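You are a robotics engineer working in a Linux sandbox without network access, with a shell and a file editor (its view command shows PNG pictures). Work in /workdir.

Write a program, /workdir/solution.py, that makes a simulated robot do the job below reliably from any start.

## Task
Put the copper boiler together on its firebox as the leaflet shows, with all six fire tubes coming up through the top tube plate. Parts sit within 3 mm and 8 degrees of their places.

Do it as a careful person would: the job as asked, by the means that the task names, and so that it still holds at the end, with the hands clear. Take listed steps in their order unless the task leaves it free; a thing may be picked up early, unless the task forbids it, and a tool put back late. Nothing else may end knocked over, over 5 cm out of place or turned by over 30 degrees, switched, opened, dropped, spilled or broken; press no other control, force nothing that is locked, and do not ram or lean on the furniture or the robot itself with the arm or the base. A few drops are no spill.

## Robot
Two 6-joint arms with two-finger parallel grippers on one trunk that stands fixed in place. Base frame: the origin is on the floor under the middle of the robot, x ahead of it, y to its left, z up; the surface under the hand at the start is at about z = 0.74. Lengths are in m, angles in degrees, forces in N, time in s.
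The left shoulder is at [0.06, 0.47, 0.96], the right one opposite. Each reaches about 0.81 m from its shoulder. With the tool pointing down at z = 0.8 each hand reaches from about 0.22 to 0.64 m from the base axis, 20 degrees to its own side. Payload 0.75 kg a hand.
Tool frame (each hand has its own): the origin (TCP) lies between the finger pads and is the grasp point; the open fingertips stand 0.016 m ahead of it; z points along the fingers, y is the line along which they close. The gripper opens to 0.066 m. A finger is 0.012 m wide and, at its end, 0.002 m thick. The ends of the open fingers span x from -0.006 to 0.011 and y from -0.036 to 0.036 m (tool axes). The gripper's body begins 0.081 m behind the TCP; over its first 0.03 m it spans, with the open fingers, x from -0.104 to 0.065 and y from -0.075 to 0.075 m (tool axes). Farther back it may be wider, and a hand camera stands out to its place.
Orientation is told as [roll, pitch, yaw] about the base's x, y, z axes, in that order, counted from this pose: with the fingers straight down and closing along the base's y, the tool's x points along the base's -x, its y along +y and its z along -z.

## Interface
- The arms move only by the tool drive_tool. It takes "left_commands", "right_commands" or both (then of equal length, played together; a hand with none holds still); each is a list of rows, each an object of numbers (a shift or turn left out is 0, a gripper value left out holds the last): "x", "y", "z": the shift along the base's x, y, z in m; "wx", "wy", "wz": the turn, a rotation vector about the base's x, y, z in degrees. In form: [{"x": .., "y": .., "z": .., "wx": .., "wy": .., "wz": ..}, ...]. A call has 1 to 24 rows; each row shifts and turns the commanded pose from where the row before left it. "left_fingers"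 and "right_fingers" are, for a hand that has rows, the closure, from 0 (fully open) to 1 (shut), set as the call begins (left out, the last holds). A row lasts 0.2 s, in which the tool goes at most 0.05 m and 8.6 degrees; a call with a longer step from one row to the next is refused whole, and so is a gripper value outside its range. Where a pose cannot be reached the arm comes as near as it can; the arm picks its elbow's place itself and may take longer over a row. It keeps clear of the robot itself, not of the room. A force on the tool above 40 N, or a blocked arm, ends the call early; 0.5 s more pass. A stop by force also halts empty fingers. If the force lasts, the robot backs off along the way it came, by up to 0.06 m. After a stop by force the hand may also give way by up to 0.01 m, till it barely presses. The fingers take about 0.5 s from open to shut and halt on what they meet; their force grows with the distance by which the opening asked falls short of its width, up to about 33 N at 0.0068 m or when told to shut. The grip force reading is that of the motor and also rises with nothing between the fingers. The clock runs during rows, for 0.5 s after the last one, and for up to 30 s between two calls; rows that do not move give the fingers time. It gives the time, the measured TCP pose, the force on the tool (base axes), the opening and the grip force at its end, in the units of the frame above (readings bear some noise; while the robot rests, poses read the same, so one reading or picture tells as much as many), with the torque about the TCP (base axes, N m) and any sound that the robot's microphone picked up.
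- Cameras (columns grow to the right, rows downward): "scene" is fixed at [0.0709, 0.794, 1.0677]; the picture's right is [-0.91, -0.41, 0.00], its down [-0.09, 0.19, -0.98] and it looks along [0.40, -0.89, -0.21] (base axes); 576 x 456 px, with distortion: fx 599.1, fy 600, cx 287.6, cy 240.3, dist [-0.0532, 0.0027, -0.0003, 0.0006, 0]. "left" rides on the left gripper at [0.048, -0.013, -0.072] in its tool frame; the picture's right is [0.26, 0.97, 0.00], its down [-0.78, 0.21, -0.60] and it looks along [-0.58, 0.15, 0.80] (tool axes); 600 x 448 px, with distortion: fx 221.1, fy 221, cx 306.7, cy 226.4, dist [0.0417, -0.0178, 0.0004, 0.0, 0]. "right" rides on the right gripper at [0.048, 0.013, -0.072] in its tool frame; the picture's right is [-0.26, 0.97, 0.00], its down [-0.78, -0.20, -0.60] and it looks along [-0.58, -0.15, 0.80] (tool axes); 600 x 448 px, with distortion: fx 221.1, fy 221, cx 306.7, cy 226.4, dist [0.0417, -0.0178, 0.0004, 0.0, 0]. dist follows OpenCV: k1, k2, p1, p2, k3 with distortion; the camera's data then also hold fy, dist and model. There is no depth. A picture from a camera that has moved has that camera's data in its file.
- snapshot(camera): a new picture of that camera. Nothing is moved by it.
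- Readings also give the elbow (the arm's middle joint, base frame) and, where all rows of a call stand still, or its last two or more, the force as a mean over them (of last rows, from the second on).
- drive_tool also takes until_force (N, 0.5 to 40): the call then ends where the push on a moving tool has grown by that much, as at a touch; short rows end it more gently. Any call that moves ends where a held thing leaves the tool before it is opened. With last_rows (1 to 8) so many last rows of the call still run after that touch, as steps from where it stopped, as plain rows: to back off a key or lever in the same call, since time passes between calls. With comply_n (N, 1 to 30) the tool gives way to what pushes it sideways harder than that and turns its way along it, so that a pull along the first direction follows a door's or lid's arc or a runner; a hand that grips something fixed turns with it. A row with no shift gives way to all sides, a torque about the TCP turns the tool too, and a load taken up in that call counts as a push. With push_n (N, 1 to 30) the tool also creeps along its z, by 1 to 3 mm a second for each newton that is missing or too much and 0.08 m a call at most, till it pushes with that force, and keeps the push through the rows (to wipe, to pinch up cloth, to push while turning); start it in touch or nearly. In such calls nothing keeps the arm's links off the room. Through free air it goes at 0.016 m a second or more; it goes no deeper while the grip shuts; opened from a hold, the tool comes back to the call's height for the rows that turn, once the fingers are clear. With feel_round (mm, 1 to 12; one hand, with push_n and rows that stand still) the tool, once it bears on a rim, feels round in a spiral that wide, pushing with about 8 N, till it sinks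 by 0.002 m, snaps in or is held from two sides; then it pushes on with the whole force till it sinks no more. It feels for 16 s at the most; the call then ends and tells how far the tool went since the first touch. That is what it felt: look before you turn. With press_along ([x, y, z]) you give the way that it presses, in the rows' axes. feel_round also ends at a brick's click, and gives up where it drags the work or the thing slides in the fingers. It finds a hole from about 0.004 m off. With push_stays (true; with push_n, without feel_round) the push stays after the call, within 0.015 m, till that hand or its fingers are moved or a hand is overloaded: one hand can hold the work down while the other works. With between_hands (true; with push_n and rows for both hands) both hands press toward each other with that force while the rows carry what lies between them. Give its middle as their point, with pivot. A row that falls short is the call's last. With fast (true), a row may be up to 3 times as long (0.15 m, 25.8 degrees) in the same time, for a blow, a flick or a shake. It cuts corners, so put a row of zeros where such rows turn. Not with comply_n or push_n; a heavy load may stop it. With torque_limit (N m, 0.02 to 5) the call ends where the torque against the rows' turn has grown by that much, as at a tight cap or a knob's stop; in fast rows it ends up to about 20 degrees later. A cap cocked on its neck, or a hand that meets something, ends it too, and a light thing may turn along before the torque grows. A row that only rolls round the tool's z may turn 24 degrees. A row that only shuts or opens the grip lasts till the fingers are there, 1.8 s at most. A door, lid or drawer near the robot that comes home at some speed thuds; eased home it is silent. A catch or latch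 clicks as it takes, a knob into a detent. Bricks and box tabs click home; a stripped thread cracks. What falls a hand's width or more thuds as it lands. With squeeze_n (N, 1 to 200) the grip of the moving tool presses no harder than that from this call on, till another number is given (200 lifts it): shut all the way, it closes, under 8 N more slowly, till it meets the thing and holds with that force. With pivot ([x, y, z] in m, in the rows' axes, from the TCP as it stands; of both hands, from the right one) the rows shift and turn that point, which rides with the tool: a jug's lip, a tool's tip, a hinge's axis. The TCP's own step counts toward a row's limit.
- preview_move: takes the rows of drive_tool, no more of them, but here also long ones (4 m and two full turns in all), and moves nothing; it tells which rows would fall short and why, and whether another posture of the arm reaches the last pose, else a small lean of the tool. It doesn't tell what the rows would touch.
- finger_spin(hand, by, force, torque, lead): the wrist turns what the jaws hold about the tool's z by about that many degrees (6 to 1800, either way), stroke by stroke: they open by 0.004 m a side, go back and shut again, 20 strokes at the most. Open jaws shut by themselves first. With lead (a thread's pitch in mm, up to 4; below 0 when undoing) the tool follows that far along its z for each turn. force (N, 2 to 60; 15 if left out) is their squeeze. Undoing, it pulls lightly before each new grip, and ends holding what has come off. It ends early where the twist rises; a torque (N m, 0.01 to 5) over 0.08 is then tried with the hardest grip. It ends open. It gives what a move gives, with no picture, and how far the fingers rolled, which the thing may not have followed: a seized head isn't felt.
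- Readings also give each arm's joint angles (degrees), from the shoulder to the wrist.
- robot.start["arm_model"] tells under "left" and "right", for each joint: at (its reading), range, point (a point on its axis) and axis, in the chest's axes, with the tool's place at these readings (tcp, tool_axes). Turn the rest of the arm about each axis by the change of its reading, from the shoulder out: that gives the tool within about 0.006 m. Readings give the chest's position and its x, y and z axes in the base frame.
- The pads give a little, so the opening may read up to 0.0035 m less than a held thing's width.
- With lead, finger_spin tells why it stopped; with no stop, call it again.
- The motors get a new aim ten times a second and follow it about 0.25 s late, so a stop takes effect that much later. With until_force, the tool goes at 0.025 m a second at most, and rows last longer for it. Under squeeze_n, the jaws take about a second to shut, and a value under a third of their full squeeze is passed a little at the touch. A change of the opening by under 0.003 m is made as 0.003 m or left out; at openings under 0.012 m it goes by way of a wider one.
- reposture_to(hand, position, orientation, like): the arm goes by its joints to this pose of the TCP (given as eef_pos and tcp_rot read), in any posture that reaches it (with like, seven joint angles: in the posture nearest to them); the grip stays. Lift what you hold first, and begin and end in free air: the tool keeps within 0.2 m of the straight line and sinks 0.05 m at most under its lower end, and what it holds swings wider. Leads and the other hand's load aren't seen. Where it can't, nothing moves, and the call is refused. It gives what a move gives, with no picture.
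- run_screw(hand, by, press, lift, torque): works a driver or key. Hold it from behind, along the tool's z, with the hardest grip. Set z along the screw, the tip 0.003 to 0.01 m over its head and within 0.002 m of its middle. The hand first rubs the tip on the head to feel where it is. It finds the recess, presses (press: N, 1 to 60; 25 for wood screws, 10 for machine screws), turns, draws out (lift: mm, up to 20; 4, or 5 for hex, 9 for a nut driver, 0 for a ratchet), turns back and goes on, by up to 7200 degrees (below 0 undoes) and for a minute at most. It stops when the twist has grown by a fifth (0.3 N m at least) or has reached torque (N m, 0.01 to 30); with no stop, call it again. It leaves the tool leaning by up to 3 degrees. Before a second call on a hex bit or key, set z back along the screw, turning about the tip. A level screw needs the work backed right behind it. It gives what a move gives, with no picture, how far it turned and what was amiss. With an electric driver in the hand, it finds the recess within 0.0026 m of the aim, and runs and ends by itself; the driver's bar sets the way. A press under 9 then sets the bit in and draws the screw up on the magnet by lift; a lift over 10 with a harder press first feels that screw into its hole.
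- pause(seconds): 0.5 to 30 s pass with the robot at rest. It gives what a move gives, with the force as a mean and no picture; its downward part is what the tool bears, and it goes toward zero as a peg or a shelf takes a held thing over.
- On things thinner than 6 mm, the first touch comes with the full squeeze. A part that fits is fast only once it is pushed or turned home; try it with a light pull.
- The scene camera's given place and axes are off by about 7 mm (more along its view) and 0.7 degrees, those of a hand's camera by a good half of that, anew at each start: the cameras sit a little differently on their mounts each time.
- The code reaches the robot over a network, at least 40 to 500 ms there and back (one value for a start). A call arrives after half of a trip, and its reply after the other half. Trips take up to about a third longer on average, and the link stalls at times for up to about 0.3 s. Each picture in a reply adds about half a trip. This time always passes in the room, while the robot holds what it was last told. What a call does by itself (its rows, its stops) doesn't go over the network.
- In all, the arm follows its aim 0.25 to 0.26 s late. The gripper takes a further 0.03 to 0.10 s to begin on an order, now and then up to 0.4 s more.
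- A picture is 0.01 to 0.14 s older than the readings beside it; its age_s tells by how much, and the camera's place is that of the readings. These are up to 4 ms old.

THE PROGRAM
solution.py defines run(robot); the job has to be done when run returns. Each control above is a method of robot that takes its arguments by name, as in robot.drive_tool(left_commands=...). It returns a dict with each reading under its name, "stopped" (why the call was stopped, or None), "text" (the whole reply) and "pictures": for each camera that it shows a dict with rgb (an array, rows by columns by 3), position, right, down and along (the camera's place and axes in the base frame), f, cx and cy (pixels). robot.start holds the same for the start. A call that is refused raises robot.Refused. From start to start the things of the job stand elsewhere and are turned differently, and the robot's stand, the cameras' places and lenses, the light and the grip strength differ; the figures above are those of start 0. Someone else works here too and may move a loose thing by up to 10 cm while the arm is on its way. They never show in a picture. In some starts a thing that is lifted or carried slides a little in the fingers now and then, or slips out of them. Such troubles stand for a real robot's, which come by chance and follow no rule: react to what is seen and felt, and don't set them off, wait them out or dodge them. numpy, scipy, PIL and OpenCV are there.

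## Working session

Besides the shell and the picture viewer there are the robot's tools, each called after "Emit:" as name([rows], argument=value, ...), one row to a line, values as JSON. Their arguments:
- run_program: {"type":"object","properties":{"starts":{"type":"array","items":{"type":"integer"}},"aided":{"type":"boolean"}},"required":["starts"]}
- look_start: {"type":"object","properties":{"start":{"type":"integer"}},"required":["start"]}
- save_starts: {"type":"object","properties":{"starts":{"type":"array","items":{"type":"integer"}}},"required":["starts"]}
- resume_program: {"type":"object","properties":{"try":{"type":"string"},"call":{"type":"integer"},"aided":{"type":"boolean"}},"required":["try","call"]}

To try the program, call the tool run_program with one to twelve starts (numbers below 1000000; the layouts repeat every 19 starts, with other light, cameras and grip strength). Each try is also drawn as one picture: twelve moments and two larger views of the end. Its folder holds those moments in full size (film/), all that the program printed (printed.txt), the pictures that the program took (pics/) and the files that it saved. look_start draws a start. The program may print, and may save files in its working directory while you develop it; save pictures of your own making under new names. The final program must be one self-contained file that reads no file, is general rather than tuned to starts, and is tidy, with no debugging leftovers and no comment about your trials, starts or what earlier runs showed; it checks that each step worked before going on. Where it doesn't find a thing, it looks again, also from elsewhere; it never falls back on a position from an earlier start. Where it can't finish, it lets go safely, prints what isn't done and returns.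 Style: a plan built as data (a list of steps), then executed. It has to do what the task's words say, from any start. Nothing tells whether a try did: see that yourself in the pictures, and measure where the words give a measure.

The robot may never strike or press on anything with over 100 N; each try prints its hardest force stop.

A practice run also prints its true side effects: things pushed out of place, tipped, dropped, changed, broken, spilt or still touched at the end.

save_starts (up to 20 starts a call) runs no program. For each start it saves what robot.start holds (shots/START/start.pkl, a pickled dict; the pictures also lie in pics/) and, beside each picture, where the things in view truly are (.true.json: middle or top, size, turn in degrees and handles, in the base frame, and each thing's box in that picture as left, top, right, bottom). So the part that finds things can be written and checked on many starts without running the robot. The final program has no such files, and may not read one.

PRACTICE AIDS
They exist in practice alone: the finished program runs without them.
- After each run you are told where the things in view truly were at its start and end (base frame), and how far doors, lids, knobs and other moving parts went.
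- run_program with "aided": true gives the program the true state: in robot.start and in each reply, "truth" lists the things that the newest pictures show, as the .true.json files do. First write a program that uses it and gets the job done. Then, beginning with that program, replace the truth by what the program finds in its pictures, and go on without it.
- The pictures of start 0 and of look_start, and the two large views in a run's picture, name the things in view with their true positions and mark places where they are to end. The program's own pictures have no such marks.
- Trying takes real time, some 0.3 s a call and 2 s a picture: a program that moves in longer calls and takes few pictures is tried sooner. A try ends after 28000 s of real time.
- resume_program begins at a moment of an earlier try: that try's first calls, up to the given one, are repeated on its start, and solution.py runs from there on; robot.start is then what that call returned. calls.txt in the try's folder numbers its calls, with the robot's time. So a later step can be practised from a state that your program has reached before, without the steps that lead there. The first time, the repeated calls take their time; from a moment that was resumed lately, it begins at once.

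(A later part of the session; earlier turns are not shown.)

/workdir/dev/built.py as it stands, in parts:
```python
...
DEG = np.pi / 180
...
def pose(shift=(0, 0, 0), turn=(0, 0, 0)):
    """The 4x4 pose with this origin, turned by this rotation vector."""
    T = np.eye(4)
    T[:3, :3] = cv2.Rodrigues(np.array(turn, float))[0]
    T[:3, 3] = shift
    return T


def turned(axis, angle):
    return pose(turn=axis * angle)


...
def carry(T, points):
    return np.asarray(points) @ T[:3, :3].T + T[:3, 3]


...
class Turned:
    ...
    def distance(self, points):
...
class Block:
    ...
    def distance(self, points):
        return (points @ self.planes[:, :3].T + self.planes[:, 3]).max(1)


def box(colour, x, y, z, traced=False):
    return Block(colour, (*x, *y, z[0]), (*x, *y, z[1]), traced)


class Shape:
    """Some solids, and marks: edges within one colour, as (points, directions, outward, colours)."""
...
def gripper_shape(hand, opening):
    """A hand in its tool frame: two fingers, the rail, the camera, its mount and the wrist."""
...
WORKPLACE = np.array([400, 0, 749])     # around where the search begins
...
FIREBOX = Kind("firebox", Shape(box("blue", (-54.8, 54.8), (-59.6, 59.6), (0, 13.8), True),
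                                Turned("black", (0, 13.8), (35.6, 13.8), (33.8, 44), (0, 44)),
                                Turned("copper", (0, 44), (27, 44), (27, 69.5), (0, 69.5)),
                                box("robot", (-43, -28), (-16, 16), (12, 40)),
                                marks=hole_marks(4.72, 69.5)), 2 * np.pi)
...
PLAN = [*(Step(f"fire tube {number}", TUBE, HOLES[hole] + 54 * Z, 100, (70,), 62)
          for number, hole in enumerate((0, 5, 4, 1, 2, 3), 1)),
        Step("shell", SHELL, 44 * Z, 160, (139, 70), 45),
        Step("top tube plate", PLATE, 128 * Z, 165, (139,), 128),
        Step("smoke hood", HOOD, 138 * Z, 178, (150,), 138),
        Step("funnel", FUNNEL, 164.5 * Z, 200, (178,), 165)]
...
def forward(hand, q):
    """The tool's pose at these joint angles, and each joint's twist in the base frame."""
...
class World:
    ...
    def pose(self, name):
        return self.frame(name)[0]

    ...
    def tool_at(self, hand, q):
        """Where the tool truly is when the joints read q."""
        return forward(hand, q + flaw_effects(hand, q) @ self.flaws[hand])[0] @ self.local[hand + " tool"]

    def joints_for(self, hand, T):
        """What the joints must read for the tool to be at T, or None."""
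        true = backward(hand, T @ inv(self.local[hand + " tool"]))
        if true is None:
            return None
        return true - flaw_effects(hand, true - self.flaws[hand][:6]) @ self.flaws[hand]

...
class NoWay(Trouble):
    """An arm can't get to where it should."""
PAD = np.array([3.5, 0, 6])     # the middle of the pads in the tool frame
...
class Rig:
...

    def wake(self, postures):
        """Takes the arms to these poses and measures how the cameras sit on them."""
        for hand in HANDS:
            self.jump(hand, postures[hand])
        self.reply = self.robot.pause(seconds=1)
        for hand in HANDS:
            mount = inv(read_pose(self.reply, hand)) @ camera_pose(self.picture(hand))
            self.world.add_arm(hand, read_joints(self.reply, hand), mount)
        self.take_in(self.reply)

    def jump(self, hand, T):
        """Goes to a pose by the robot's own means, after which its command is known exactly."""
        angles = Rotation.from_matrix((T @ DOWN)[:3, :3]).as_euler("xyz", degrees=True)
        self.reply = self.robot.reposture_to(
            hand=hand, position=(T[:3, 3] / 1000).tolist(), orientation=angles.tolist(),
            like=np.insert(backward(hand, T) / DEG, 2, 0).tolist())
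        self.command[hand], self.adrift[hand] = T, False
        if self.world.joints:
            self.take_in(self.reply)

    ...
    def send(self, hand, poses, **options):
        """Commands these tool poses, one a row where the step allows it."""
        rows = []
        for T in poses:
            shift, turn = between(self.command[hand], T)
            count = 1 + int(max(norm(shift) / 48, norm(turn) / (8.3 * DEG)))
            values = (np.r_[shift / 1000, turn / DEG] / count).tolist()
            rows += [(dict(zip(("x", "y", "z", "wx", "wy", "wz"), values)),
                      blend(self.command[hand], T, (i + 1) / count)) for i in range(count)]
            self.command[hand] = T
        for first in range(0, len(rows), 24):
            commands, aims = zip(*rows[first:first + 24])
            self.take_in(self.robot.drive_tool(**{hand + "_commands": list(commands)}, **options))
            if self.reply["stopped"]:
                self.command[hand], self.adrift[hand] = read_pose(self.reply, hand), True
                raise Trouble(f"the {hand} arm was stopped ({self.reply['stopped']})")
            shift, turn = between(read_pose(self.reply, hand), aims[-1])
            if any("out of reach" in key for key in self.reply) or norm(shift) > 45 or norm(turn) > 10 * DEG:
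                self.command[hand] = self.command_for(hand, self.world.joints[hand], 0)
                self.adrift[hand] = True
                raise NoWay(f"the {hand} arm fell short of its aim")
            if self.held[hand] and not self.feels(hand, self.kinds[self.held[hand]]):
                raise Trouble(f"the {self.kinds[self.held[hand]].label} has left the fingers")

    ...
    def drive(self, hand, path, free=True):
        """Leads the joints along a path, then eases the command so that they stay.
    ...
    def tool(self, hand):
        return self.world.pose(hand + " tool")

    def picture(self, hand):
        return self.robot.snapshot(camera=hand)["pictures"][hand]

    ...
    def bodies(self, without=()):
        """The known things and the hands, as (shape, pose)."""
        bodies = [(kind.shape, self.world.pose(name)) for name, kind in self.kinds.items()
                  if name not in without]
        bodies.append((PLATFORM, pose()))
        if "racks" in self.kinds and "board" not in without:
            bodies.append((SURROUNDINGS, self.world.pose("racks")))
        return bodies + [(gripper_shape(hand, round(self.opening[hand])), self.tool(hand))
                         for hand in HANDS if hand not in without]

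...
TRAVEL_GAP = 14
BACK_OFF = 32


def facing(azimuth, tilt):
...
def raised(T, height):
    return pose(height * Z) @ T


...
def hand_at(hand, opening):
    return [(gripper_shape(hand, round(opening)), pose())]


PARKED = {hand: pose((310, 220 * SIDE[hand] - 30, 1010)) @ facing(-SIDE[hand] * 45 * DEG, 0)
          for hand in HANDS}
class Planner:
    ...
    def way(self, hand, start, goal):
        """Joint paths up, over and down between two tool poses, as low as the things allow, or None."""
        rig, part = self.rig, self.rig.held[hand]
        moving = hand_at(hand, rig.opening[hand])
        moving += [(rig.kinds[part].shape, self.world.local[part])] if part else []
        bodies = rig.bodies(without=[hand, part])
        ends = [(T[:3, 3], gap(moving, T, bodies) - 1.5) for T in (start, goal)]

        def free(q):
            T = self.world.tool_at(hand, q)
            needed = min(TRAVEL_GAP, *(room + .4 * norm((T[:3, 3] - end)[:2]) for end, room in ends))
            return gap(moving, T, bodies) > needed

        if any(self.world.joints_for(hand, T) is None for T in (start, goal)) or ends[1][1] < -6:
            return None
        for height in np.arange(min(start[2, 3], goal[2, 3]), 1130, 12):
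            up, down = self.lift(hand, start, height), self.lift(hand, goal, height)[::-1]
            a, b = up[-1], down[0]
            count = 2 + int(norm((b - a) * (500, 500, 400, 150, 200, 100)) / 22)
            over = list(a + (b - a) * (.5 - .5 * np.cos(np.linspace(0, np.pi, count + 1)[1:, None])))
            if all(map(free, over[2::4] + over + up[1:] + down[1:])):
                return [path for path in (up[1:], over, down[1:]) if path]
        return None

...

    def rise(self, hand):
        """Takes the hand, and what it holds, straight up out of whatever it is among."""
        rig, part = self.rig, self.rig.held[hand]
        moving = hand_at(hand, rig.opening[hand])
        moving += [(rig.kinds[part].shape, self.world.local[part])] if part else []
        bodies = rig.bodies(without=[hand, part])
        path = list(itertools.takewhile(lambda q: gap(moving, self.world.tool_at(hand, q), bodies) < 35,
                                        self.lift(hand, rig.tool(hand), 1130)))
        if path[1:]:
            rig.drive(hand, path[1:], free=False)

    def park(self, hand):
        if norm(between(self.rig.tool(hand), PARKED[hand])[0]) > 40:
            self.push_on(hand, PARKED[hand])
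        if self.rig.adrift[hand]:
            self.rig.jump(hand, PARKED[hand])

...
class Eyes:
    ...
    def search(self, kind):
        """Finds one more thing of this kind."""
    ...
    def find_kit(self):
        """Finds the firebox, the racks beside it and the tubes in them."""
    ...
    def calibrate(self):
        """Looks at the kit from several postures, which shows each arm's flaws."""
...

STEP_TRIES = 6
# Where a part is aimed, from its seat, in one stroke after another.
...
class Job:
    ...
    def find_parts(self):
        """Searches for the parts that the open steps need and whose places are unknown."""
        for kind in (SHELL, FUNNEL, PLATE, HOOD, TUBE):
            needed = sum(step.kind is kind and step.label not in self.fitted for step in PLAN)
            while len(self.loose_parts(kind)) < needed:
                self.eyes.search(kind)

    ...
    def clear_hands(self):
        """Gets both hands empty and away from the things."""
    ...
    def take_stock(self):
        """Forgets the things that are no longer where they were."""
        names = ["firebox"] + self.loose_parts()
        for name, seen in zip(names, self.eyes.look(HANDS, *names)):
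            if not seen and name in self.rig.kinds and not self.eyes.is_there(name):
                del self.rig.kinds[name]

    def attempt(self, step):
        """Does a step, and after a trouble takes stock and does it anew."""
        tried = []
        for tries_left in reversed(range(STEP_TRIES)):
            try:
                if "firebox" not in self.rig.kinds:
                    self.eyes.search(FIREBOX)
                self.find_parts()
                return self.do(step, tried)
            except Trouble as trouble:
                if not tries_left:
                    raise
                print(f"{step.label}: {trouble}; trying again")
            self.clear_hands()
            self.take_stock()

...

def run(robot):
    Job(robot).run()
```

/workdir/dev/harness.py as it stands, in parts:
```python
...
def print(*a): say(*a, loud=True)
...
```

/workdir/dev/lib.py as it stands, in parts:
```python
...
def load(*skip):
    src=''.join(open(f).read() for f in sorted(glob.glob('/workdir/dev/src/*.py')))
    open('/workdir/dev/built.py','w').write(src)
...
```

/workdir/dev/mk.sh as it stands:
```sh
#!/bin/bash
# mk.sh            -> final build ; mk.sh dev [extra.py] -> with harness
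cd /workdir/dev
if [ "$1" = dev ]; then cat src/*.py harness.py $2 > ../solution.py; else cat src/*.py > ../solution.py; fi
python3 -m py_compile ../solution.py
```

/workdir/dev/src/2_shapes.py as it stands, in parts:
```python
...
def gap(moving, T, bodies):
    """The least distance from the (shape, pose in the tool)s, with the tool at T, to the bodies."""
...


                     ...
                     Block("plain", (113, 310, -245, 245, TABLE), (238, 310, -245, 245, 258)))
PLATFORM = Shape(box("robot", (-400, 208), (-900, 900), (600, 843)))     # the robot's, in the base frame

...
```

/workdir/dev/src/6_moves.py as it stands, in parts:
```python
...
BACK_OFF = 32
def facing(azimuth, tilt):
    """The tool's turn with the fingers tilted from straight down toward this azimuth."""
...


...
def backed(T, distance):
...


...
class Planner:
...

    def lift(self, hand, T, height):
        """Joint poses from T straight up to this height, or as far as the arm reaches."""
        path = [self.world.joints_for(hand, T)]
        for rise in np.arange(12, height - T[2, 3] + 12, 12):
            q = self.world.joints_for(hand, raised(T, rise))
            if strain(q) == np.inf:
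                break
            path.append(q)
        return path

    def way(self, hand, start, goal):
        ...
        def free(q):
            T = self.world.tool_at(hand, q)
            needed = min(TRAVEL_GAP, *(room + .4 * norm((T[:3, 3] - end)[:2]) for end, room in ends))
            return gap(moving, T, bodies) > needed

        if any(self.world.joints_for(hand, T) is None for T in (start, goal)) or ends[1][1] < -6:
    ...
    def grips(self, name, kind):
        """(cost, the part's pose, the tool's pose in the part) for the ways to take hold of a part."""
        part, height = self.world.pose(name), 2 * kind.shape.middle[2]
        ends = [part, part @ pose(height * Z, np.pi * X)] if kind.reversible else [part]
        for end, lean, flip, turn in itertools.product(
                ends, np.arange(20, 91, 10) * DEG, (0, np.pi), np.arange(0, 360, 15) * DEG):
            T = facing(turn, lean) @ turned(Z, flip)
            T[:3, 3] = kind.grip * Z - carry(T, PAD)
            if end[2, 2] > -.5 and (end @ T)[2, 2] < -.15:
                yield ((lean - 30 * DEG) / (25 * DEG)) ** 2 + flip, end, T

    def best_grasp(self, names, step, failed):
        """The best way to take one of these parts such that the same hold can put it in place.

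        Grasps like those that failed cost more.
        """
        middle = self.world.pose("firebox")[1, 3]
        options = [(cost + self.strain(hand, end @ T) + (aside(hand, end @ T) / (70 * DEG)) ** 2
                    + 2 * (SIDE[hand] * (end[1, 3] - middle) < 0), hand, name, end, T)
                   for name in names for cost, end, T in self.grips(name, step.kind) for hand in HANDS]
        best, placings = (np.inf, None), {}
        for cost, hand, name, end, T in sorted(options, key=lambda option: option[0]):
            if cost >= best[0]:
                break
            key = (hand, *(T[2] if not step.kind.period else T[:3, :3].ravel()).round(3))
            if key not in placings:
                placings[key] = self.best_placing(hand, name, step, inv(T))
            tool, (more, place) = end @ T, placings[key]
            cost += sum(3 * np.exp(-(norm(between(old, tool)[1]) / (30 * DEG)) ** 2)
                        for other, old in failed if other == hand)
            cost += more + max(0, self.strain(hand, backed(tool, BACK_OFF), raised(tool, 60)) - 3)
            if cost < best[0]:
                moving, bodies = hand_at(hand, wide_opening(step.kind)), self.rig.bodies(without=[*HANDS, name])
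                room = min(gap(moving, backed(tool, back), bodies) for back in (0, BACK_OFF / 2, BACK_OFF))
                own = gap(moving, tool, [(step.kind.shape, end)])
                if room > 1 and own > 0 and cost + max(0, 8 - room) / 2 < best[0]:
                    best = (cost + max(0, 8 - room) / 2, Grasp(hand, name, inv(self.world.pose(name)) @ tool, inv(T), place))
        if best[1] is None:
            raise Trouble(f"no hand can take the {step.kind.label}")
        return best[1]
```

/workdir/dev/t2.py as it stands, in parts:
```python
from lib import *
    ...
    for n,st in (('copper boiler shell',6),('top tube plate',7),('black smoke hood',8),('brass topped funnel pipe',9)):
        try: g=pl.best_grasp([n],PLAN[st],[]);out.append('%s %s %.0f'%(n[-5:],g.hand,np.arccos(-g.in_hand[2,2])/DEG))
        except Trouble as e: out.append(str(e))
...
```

```bash
cd /workdir/dev; export OMP_NUM_THREADS=1; cat > p1.py <<'E'
from lib import *
import re,collections
P=pickle.load(open('/workdir/runs/016_start16/probe.pkl','rb'))
print(P[0][2][:700]); 
D=[];c=collections.Counter()
for h,T,t in P:
    m=re.search(r'row (\d+): ([^;)]*)',t); c[m and m[2]]+=1
    if m and 'body' not in m[2]: continue
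    k=int(m[1]) if m else 99
    if k==1: continue
    g=gripper_shape(h,40)
    if m: D.append((h,raised(T,-10.5*(k-1)),1,g))
    D.append((h,raised(T,-10.5*(min(k,25)-2)),0,g))
print(c)
for x,z in((185,833),(190,833),(180,833),(175,833),(185,840),(185,825)):
    S=Shape(box("robot",(-400,x),(-900,900),(600,z)))
    G=np.array([(S.distance(carry(T,g.cloud)).min(),f) for h,T,f,g in D])
    print(x,z,'fail',np.percentile(G[G[:,1]==1,0],[0,10,50,90,100]),'ok',np.percentile(G[G[:,1]==0,0],[0,5,10,25,50]))
S=Shape(box("robot",(-400,185),(-900,900),(600,833)))
rows=[]
for h,T,f,g in D:
    pts=carry(T,g.cloud);d=S.distance(pts);i=d.argmin()
    if f or d[i]<18: rows.append((f,round(d[i]),h[0],g.cloud[i].round(),pts[i].round()))
for r in sorted(rows,key=lambda r:r[:2]): print(*r)
E
python3 p1.py | cut -c1-700 | head -150
```

```text
every row is in reach
Counter({None: 117, "the arm would meet the robot's body": 44, 'joint 6 at its end (1 is at the shoulder': 9})
185 833 fail [-31.96 -22.02  -8.60  -1.53   4.87] ok [-26.58 -13.75 -11.41  -4.72   6.44]
190 833 fail [-35.62 -22.60 -11.35  -4.42   4.87] ok [-26.58 -16.25 -12.60  -8.03   2.80]
180 833 fail [-29.12 -20.33  -5.90   0.26   5.98] ok [-25.62 -12.10  -9.75  -1.10  10.97]
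175 833 fail [-25.11 -19.28  -4.46   3.55   9.97] ok [-21.96 -10.69  -8.03   1.80  12.66]
185 840 fail [-34.66 -26.53 -12.55  -5.62  -0.03] ok [-30.92 -17.97 -15.57  -6.62   4.92]
185 825 fail [-29.08 -16.47  -5.65   1.44  12.87] ok [-18.58  -9.62  -5.48  -1.25   8.94]
0 -27 l [-104.00   45.00  -81.00] [ 154.00  267.00  806.00]
0 -18 l [-94.00  45.00 -81.00] [ 161.00  256.00  815.00]
0 -17 l [-104.00   45.00  -81.00] [ 159.00  223.00  816.00]
0 -17 r [-101.00  -45.00  -81.00] [ 163.00 -207.00  816.00]
0 -16 l [-104.00   45.00  -85.00] [ 169.00  390.00  811.00]
0 -15 l [ 35.00 -75.00 -85.00] [ 170.00  224.00  813.00]
0 -14 l [ 65.00   9.00 -62.00] [ 167.00  202.00  819.00]
0 -14 l [ 68.00 -35.00 -62.00] [ 171.00  296.00  796.00]
0 -14 l [ 35.00 -75.00 -81.00] [ 171.00  257.00  818.00]
0 -14 l [ 68.00 -24.00 -62.00] [ 170.00  257.00  819.00]
0 -12 l [-104.00   -4.00  -81.00] [ 169.00  112.00  821.00]
0 -12 l [-104.00   11.00  -81.00] [ 172.00  173.00  821.00]
0 -12 l [ 68.00   9.00 -62.00] [ 173.00  276.00  806.00]
0 -12 l [ 68.00 -35.00 -62.00] [ 163.00  303.00  821.00]
0 -11 l [ 32.00  75.00 -81.00] [ 168.00  327.00  822.00]
0 -11 l [-80.00  45.00 -81.00] [ 168.00  124.00  822.00]
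0 -11 l [-32.00  75.00 -81.00] [ 168.00  241.00  822.00]
0 -11 l [ 68.00   9.00 -62.00] [ 174.00  155.00  811.00]
0 -11 r [-87.00 -45.00 -81.00] [ 174.00 -254.00  821.00]
0 -10 l [-104.00   45.00  -81.00] [ 175.00  525.00  806.00]
0 -10 l [ 65.00 -35.00 -62.00] [ 172.00  219.00  823.00]
0 -10 l [ 35.00  75.00 -81.00] [ 170.00  295.00  823.00]
0 -10 l [-104.00   45.00  -81.00] [ 104.00  180.00  823.00]
0 -9 l [-104.00  -45.00 -125.00] [ 176.00   96.00  815.00]
0 -9 l [-104.00   26.00  -81.00] [ 175.00  256.00  824.00]
0 -9 l [-104.00  -34.00  -81.00] [ 174.00  167.00  824.00]
0 -8 l [-104.00   -4.00  -81.00] [ 177.00  267.00  825.00]
0 -8 l [-104.00   45.00  -81.00] [ 137.00  136.00  825.00]
0 -8 l [ 68.00 -35.00 -62.00] [ 177.00  165.00  810.00]
0 -7 l [-66.00  45.00 -81.00] [ 173.00  307.00  826.00]
0 -7 l [ 35.00  75.00 -92.00] [ 178.00  375.00  821.00]
0 -6 l [ 68.00   9.00 -80.00] [ 179.00  177.00  826.00]
0 -6 l [ -35.00  -75.00 -107.00] [ 179.00  197.00  827.00]
0 -6 l [-104.00   19.00  -81.00] [ 179.00  257.00  827.00]
0 -5 l [ 68.00 -35.00 -62.00] [ 180.00  366.00  812.00]
0 -5 l [-104.00   45.00  -81.00] [ 154.00  210.00  828.00]
0 -5 l [14.00 33.00 -8.00] [ 179.00  344.00  828.00]
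0 -5 l [ 35.00 -75.00 -81.00] [ 180.00  229.00  827.00]
0 -5 l [ 30.00  47.00 -60.00] [ 180.00  376.00  816.00]
0 -5 r [13.00 30.00 -1.00] [ 180.00 -251.00  827.00]
0 -5 r [ 68.00  35.00 -62.00] [ 149.00 -189.00  828.00]
0 -5 r [ 35.00 -69.00 -81.00] [ 178.00 -186.00  828.00]
0 -4 l [ 11.00  25.00  11.00] [ 181.00  162.00  824.00]
0 -4 l [ 16.00 -35.00 -14.00] [ 180.00  369.00  829.00]
0 -4 l [ 27.00  46.00 -51.00] [ 181.00  309.00  824.00]
0 -4 r [ 20.00  42.00 -33.00] [ 181.00 -261.00  827.00]
0 -3 l [-14.00 -38.00 -20.00] [ 182.00  253.00  828.00]
0 -3 l [ 68.00 -35.00 -62.00] [ 144.00  159.00  830.00]
0 -3 l [-12.00 -35.00 -14.00] [ 181.00  301.00  830.00]
0 -3 l [-19.00 -43.00 -34.00] [ 182.00  150.00  827.00]
0 -3 l [ 12.00 -27.00   5.00] [ 181.00  189.00  830.00]
0 -3 l [-32.00  75.00 -81.00] [ 179.00  189.00  830.00]
0 -3 l [ 35.00  75.00 -81.00] [ 182.00  323.00  827.00]
0 -3 r [ 30.00  47.00 -60.00] [ 182.00 -320.00  827.00]
0 -3 r [-104.00  -41.00  -81.00] [182.00 -73.00 828.00]
0 -2 l [ 27.00 -46.00 -51.00] [ 183.00  303.00  829.00]
0 -1 l [ 30.00 -47.00 -60.00] [ 184.00  405.00  832.00]
0 -1 l [ 68.00   9.00 -62.00] [ 184.00  184.00  811.00]
0 -1 r [-12.00  35.00 -14.00] [ 184.00 -271.00  831.00]
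0 -1 r [ 68.00  -9.00 -62.00] [ 184.00 -165.00  826.00]
0 0 l [ 35.00  75.00 -81.00] [ 185.00  143.00  831.00]
0 0 l [-27.00 -47.00 -60.00] [ 185.00  241.00  830.00]
0 0 l [ 68.00 -35.00 -62.00] [ 185.00  250.00  828.00]
0 0 r [ 68.00  35.00 -62.00] [ 185.00 -414.00  832.00]
0 0 r [-104.00   45.00  -99.00] [ 185.00 -129.00  827.00]
0 1 l [ 20.00  42.00 -33.00] [ 185.00  197.00  834.00]
0 1 l [ 35.00  75.00 -81.00] [ 186.00  285.00  832.00]
0 1 r [ 68.00  35.00 -62.00] [ 186.00 -373.00  815.00]
0 2 l [-35.00  75.00 -85.00] [ 187.00  436.00  831.00]
0 3 l [-14.00 -38.00 -20.00] [ 186.00  424.00  836.00]
0 3 l [-104.00  -45.00  -81.00] [ 188.00  231.00  832.00]
0 3 l [ 35.00 -75.00 -81.00] [ 168.00  178.00  836.00]
0 4 l [ 68.00 -35.00 -62.00] [ 189.00  283.00  831.00]
0 4 l [ 27.00 -46.00 -51.00] [ 186.00  323.00  837.00]
0 4 r [-59.00 -45.00 -81.00] [ 185.00 -166.00  837.00]
0 5 l [-104.00  -45.00  -81.00] [ 190.00  261.00  828.00]
0 5 l [ 17.00 -38.00 -20.00] [ 190.00  388.00  837.00]
0 5 r [-10.00 -75.00 -81.00] [ 190.00 -267.00  838.00]
0 6 l [-35.00 -75.00 -81.00] [ 191.00  246.00  824.00]
0 6 l [-35.00 -75.00 -92.00] [ 191.00  340.00  838.00]
0 6 l [-18.00 -42.00 -30.00] [ 191.00  289.00  794.00]
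0 7 l [-18.00  42.00 -30.00] [ 192.00  276.00  793.00]
0 7 l [  35.00   75.00 -100.00] [ 192.00  224.00  836.00]
0 7 l [ -35.00   75.00 -111.00] [ 192.00  300.00  840.00]
0 9 l [ 68.00   9.00 -62.00] [ 194.00  289.00  829.00]
0 9 l [ 68.00   9.00 -62.00] [ 194.00  202.00  813.00]
0 9 r [-104.00  -26.00  -81.00] [ 193.00 -297.00  842.00]
0 10 l [  68.00  -35.00 -111.00] [ 195.00  136.00  811.00]
0 10 l [-104.00   11.00  -81.00] [ 193.00  271.00  843.00]
0 10 l [ 10.00  75.00 -81.00] [ 195.00  427.00  843.00]
0 11 l [ 68.00 -35.00 -62.00] [ 196.00  225.00  819.00]
0 11 r [ 68.00  -9.00 -62.00] [ 196.00 -306.00  807.00]
0 11 r [-104.00  -45.00  -81.00] [ 196.00 -473.00  840.00]
0 12 l [ 68.00 -35.00 -62.00] [ 160.00  347.00  845.00]
0 12 r [ 35.00 -75.00 -81.00] [ 197.00 -391.00  823.00]
0 13 l [-104.00   45.00  -81.00] [ 198.00   95.00  828.00]
0 15 l [-101.00  -45.00  -81.00] [ 199.00  323.00  848.00]
0 15 r [-104.00  -45.00  -81.00] [ 124.00 -309.00  848.00]
0 16 l [ 35.00 -75.00 -81.00] [ 201.00  324.00  805.00]
0 16 l [-104.00    4.00  -81.00] [ 199.00  333.00  849.00]
0 16 r [-87.00 -45.00 -81.00] [ 201.00 -137.00  849.00]
0 17 l [  68.00  -35.00 -111.00] [ 202.00  414.00  823.00]
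0 18 l [ 35.00  75.00 -81.00] [ 203.00  202.00  829.00]
1 -32 l [-104.00   45.00  -85.00] [ 153.00  265.00  799.00]
1 -29 l [-101.00   45.00  -81.00] [ 154.00  253.00  804.00]
1 -26 l [-104.00   45.00  -81.00] [ 159.00  223.00  805.00]
1 -22 l [ 68.00   9.00 -62.00] [ 163.00  202.00  809.00]
1 -22 l [-104.00  -11.00  -81.00] [ 158.00  190.00  811.00]
1 -22 l [ 68.00 -35.00 -62.00] [ 163.00  303.00  811.00]
1 -21 l [-104.00  -11.00  -81.00] [ 164.00  118.00  812.00]
1 -21 l [-35.00  75.00 -81.00] [ 164.00  242.00  812.00]
1 -20 l [-104.00   45.00  -81.00] [ 104.00  180.00  813.00]
1 -19 l [  35.00  -75.00 -100.00] [ 165.00  217.00  814.00]
1 -19 l [-104.00   45.00  -81.00] [ 137.00  136.00  814.00]
1 -18 l [-104.00   45.00  -99.00] [ 167.00  397.00  814.00]
1 -17 l [-104.00  -45.00  -81.00] [ 168.00  176.00  814.00]
1 -16 l [ 35.00  75.00 -85.00] [ 169.00  294.00  816.00]
1 -16 r [ 68.00  35.00 -62.00] [ 149.00 -189.00  817.00]
1 -15 l [-104.00   45.00  -81.00] [ 154.00  210.00  818.00]
1 -14 l [ 68.00 -35.00 -62.00] [ 171.00  296.00  785.00]
1 -14 l [ 68.00 -35.00 -62.00] [ 144.00  159.00  819.00]
1 -13 l [-104.00    4.00  -81.00] [ 172.00  263.00  818.00]
1 -11 r [ 65.00  35.00 -62.00] [ 173.00 -355.00  822.00]
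1 -9 l [ 16.00  35.00 -14.00] [ 176.00  345.00  824.00]
1 -9 l [-14.00 -38.00 -20.00] [ 176.00  298.00  823.00]
1 -8 l [ 35.00 -75.00 -81.00] [ 168.00  178.00  825.00]
1 -8 l [ 17.00 -38.00 -20.00] [ 177.00  366.00  824.00]
1 -8 r [14.00 33.00 -8.00] [ 177.00 -252.00  823.00]
1 -7 l [ 68.00   9.00 -94.00] [ 176.00  167.00  826.00]
1 -7 l [ -24.00  -75.00 -111.00] [ 178.00  203.00  825.00]
1 -7 l [ 13.00 -30.00  -1.00] [ 178.00  189.00  825.00]
1 -7 r [-14.00  38.00 -20.00] [ 178.00 -271.00  825.00]
1 -6 l [ 30.00 -47.00 -60.00] [ 178.00  303.00  827.00]
1 -6 l [-21.00 -44.00 -41.00] [ 179.00  149.00  824.00]
1 -6 l [ 35.00 -69.00 -81.00] [ 173.00  308.00  827.00]
1 -6 l [13.00 30.00 -1.00] [ 177.00  158.00  827.00]
1 -6 l [ 30.00  47.00 -60.00] [ 179.00  306.00  823.00]
1 -6 r [ 22.00  44.00 -39.00] [ 179.00 -263.00  823.00]
1 -5 l [-17.00 -41.00 -27.00] [ 180.00  253.00  824.00]
1 -5 l [ 22.00  44.00 -39.00] [ 180.00  198.00  827.00]
1 -5 l [ 35.00 -75.00 -81.00] [ 151.00  299.00  828.00]
1 -4 l [ 65.00 -35.00 -62.00] [ 181.00  441.00  829.00]
```

```bash
cd /workdir/dev; export OMP_NUM_THREADS=1; python3 - <<'E'
import re
def sub(f,a,b,n=1):
    s=open('src/'+f).read(); assert s.count(a)>=1,(f,a); assert n==0 or s.count(a)==n,(f,a,s.count(a)); open('src/'+f,'w').write(s.replace(a,b))
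sub('2_shapes.py','''PLATFORM = Shape(box("robot", (-400, 208), (-900, 900), (600, 843)))     # the robot's, in the base frame''',
'''PLATFORM = Shape(box("robot", (-400, 182), (-900, 900), (600, 830)))    # in the base frame''')
sub('6_moves.py','''    def lift(self, hand, T, height):''','''    def is_allowed(self, hand, q, moving):
        """Whether the hand stays off the robot's platform by the robot's own reckoning."""
        return q is not None and gap(moving[:1], forward(hand, q)[0], [(PLATFORM, pose())]) > 2

    def lift(self, hand, T, height):''')
sub('6_moves.py','''            return gap(moving, T, bodies) > needed
''','''            return gap(moving, T, bodies) > needed and self.is_allowed(hand, q, moving)
''')
sub('6_moves.py','''        for end, lean, flip, turn in itertools.product(
                ends, np.arange(20, 91, 10) * DEG, (0, np.pi), np.arange(0, 360, 15) * DEG):
            T = facing(turn, lean) @ turned(Z, flip)
            T[:3, 3] = kind.grip * Z - carry(T, PAD)
            if end[2, 2] > -.5 and (end @ T)[2, 2] < -.15:
                yield ((lean - 30 * DEG) / (25 * DEG)) ** 2 + flip, end, T
''','''        shallows = (0,) if abs(part[2, 2]) > .5 else (0, 3, 6)
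        for end, lean, flip, turn, shallow in itertools.product(
                ends, np.arange(20, 91, 10) * DEG, (0, np.pi), np.arange(0, 360, 15) * DEG, shallows):
            T = facing(turn, lean) @ turned(Z, flip)
            T[:3, 3] = kind.grip * Z - carry(T, PAD + shallow * Z)
            if end[2, 2] > -.5 and (end @ T)[2, 2] < -.15:
                yield ((lean - 30 * DEG) / (25 * DEG)) ** 2 + flip + (shallow / 4) ** 2, end, T
''')
sub('6_moves.py','''                room = min(gap(moving, backed(tool, back), bodies) for back in (0, BACK_OFF / 2, BACK_OFF))
                own = gap(moving, tool, [(step.kind.shape, end)])
                if room > 1 and own > 0 and cost + max(0, 8 - room) / 2 < best[0]:
''','''                approach = [backed(tool, back) for back in (0, BACK_OFF / 2, BACK_OFF)]
                room = min(gap(moving, at, bodies) for at in approach)
                own = gap(moving, tool, [(step.kind.shape, end)])
                if (room > 1 and own > 0 and cost + max(0, 8 - room) / 2 < best[0] and
                        all(self.is_allowed(hand, self.world.joints_for(hand, at), moving) for at in approach)):
''')
E
sed -i "s|out.append('%s %s %.0f'%(n\[-5:\],g.hand,np.arccos(-g.in_hand\[2,2\])/DEG))|out.append('%s %s %.0f/%.0f'%(n[-5:],g.hand,np.arccos(-g.in_hand[2,2])/DEG,np.arccos(-(rig.world.pose(n)@g.tool)[2,2])/DEG))|" t2.py
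time python3 t2.py 013_start16 013_start3 013_start11 013_start15
```

```text
013_start16 ['shell left 20/20', 'plate right 30/30', ' hood right 20/20', ' pipe left 90/0']
013_start3 ['shell left 40/40', 'plate right 30/30', ' hood right 30/30', ' pipe left 40/40']
013_start11 ['shell left 40/40', 'plate right 30/30', ' hood right 20/20', ' pipe left 50/40']
013_start15 ['shell left 40/40', 'plate right 30/30', ' hood right 30/30', ' pipe left 90/0']
real	0m6.120s
user	0m5.996s
sys	0m0.086s
```

```bash
cd /workdir/dev; export OMP_NUM_THREADS=1; cat > ed.py <<'E'
def sub(f,a,b,n=1):
    import glob
    f=glob.glob('/workdir/dev/src/%s_*'%f)[0] if len(str(f))==1 else '/workdir/dev/'+f
    s=open(f).read(); assert s.count(a)>=1,(f,a); assert n==0 or s.count(a)==n,(f,a,s.count(a)); open(f,'w').write(s.replace(a,b))
def cut(f,a,b,new):
    """replace from the start of a up to (not including) b"""
    import glob
    f=glob.glob('/workdir/dev/src/%s_*'%f)[0] if len(str(f))==1 else '/workdir/dev/'+f
    s=open(f).read(); assert s.count(a)==1,(f,a,s.count(a)); i=s.index(a); j=s.index(b,i+1) if b else len(s); open(f,'w').write(s[:i]+new+s[j:])
E
python3 - <<'E'
from ed import *
sub(5,'''    def wake(self, postures):''','''    def call(self, control, **arguments):
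        try:
            return getattr(self.robot, control)(**arguments)
        except self.robot.Refused as refusal:
            raise NoWay(f"the robot refused: {refusal}") from None

    def wake(self, postures):''')
sub(5,'self.robot.pause(seconds=1)','self.call("pause", seconds=1)')
sub(5,'''self.robot.reposture_to(
            hand=hand,''','''self.call(
            "reposture_to", hand=hand,''')
sub(5,'self.robot.drive_tool(**{','self.call("drive_tool", **{')
sub(5,'self.robot.snapshot(camera=hand)','self.call("snapshot", camera=hand)')
sub(5,'''        bodies = [(kind.shape, self.world.pose(name)) for name, kind in self.kinds.items()
                  if name not in without]
''','''        bodies = [(kind.shape, self.world.pose(name)) for name, kind in self.kinds.items()
                  if name not in without and ("firebox" in self.kinds or self.world.parent[name] != "firebox")]
''')
cut(6,'    def rise(self, hand):','    def park(','''    def rise(self, hand):
        """Takes the hand, and what it holds, straight up out of whatever it is among."""
        moving, bodies = self.moving_and_still(hand)

        def is_low(q):
            T = self.world.tool_at(hand, q)
            lowest = min(carry(T @ at, shape.cloud)[:, 2].min() for shape, at in moving)
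            return lowest < WORKPLACE[2] + HEADROOM or gap(moving, T, bodies) < 35

        path = list(itertools.takewhile(is_low, self.lift(hand, self.rig.tool(hand), 1130)))
        if path[1:]:
            self.rig.drive(hand, path[1:], free=False)

''')
sub(6,'''        rig, part = self.rig, self.rig.held[hand]
        moving = hand_at(hand, rig.opening[hand])
        moving += [(rig.kinds[part].shape, self.world.local[part])] if part else []
        bodies = rig.bodies(without=[hand, part])
''','''        moving, bodies = self.moving_and_still(hand)
''')
sub(6,'''    def is_allowed(''','''    def moving_and_still(self, hand):
        """The hand and what it holds, in its tool frame, and all other bodies."""
        rig, part = self.rig, self.rig.held[hand]
        moving = hand_at(hand, rig.opening[hand])
        moving += [(rig.kinds[part].shape, self.world.local[part])] if part else []
        return moving, rig.bodies(without=[hand, part])

    def is_allowed(''')
sub(6,'BACK_OFF = 32\n','BACK_OFF = 32\nHEADROOM = 115      # the height over the board that clears every loose thing\n')
cut(8,'    def attempt(self, step):','def run(robot):','''    def persist(self, label, action, recover):
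        """Does something, and after a trouble recovers and does it anew. Tells whether it is done."""
        for attempt in range(TRIES):
            try:
                if attempt:
                    recover()
                action()
                return True
            except Trouble as trouble:
                print(f"{label}: {trouble}.")
        return False

    def regroup(self):
        self.clear_hands()
        self.take_stock()
        if "firebox" not in self.rig.kinds:
            self.eyes.search(FIREBOX)
        self.find_parts()

    def prepare(self):
        self.rig.wake(PARKED)
        self.eyes.find_kit()
        self.find_parts()
        self.eyes.calibrate()
        self.find_parts()

    def run(self):
        ready = self.persist("looking round", self.prepare, self.rig.kinds.clear)
        for step in PLAN if ready else ():
            if not self.persist(step.label, functools.partial(self.do, step, []), self.regroup):
                break
        if ready:
            self.persist("clearing the hands", self.clear_hands, self.rig.kinds.keys)
        missing = [step.label for step in PLAN if step.label not in self.fitted]
        print("Not done: " + ", ".join(missing) if missing else "The boiler is put together.")


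''')
sub(8,'STEP_TRIES = 6','TRIES = 6')
E
./mk.sh dev
```

```text
(no output)
```

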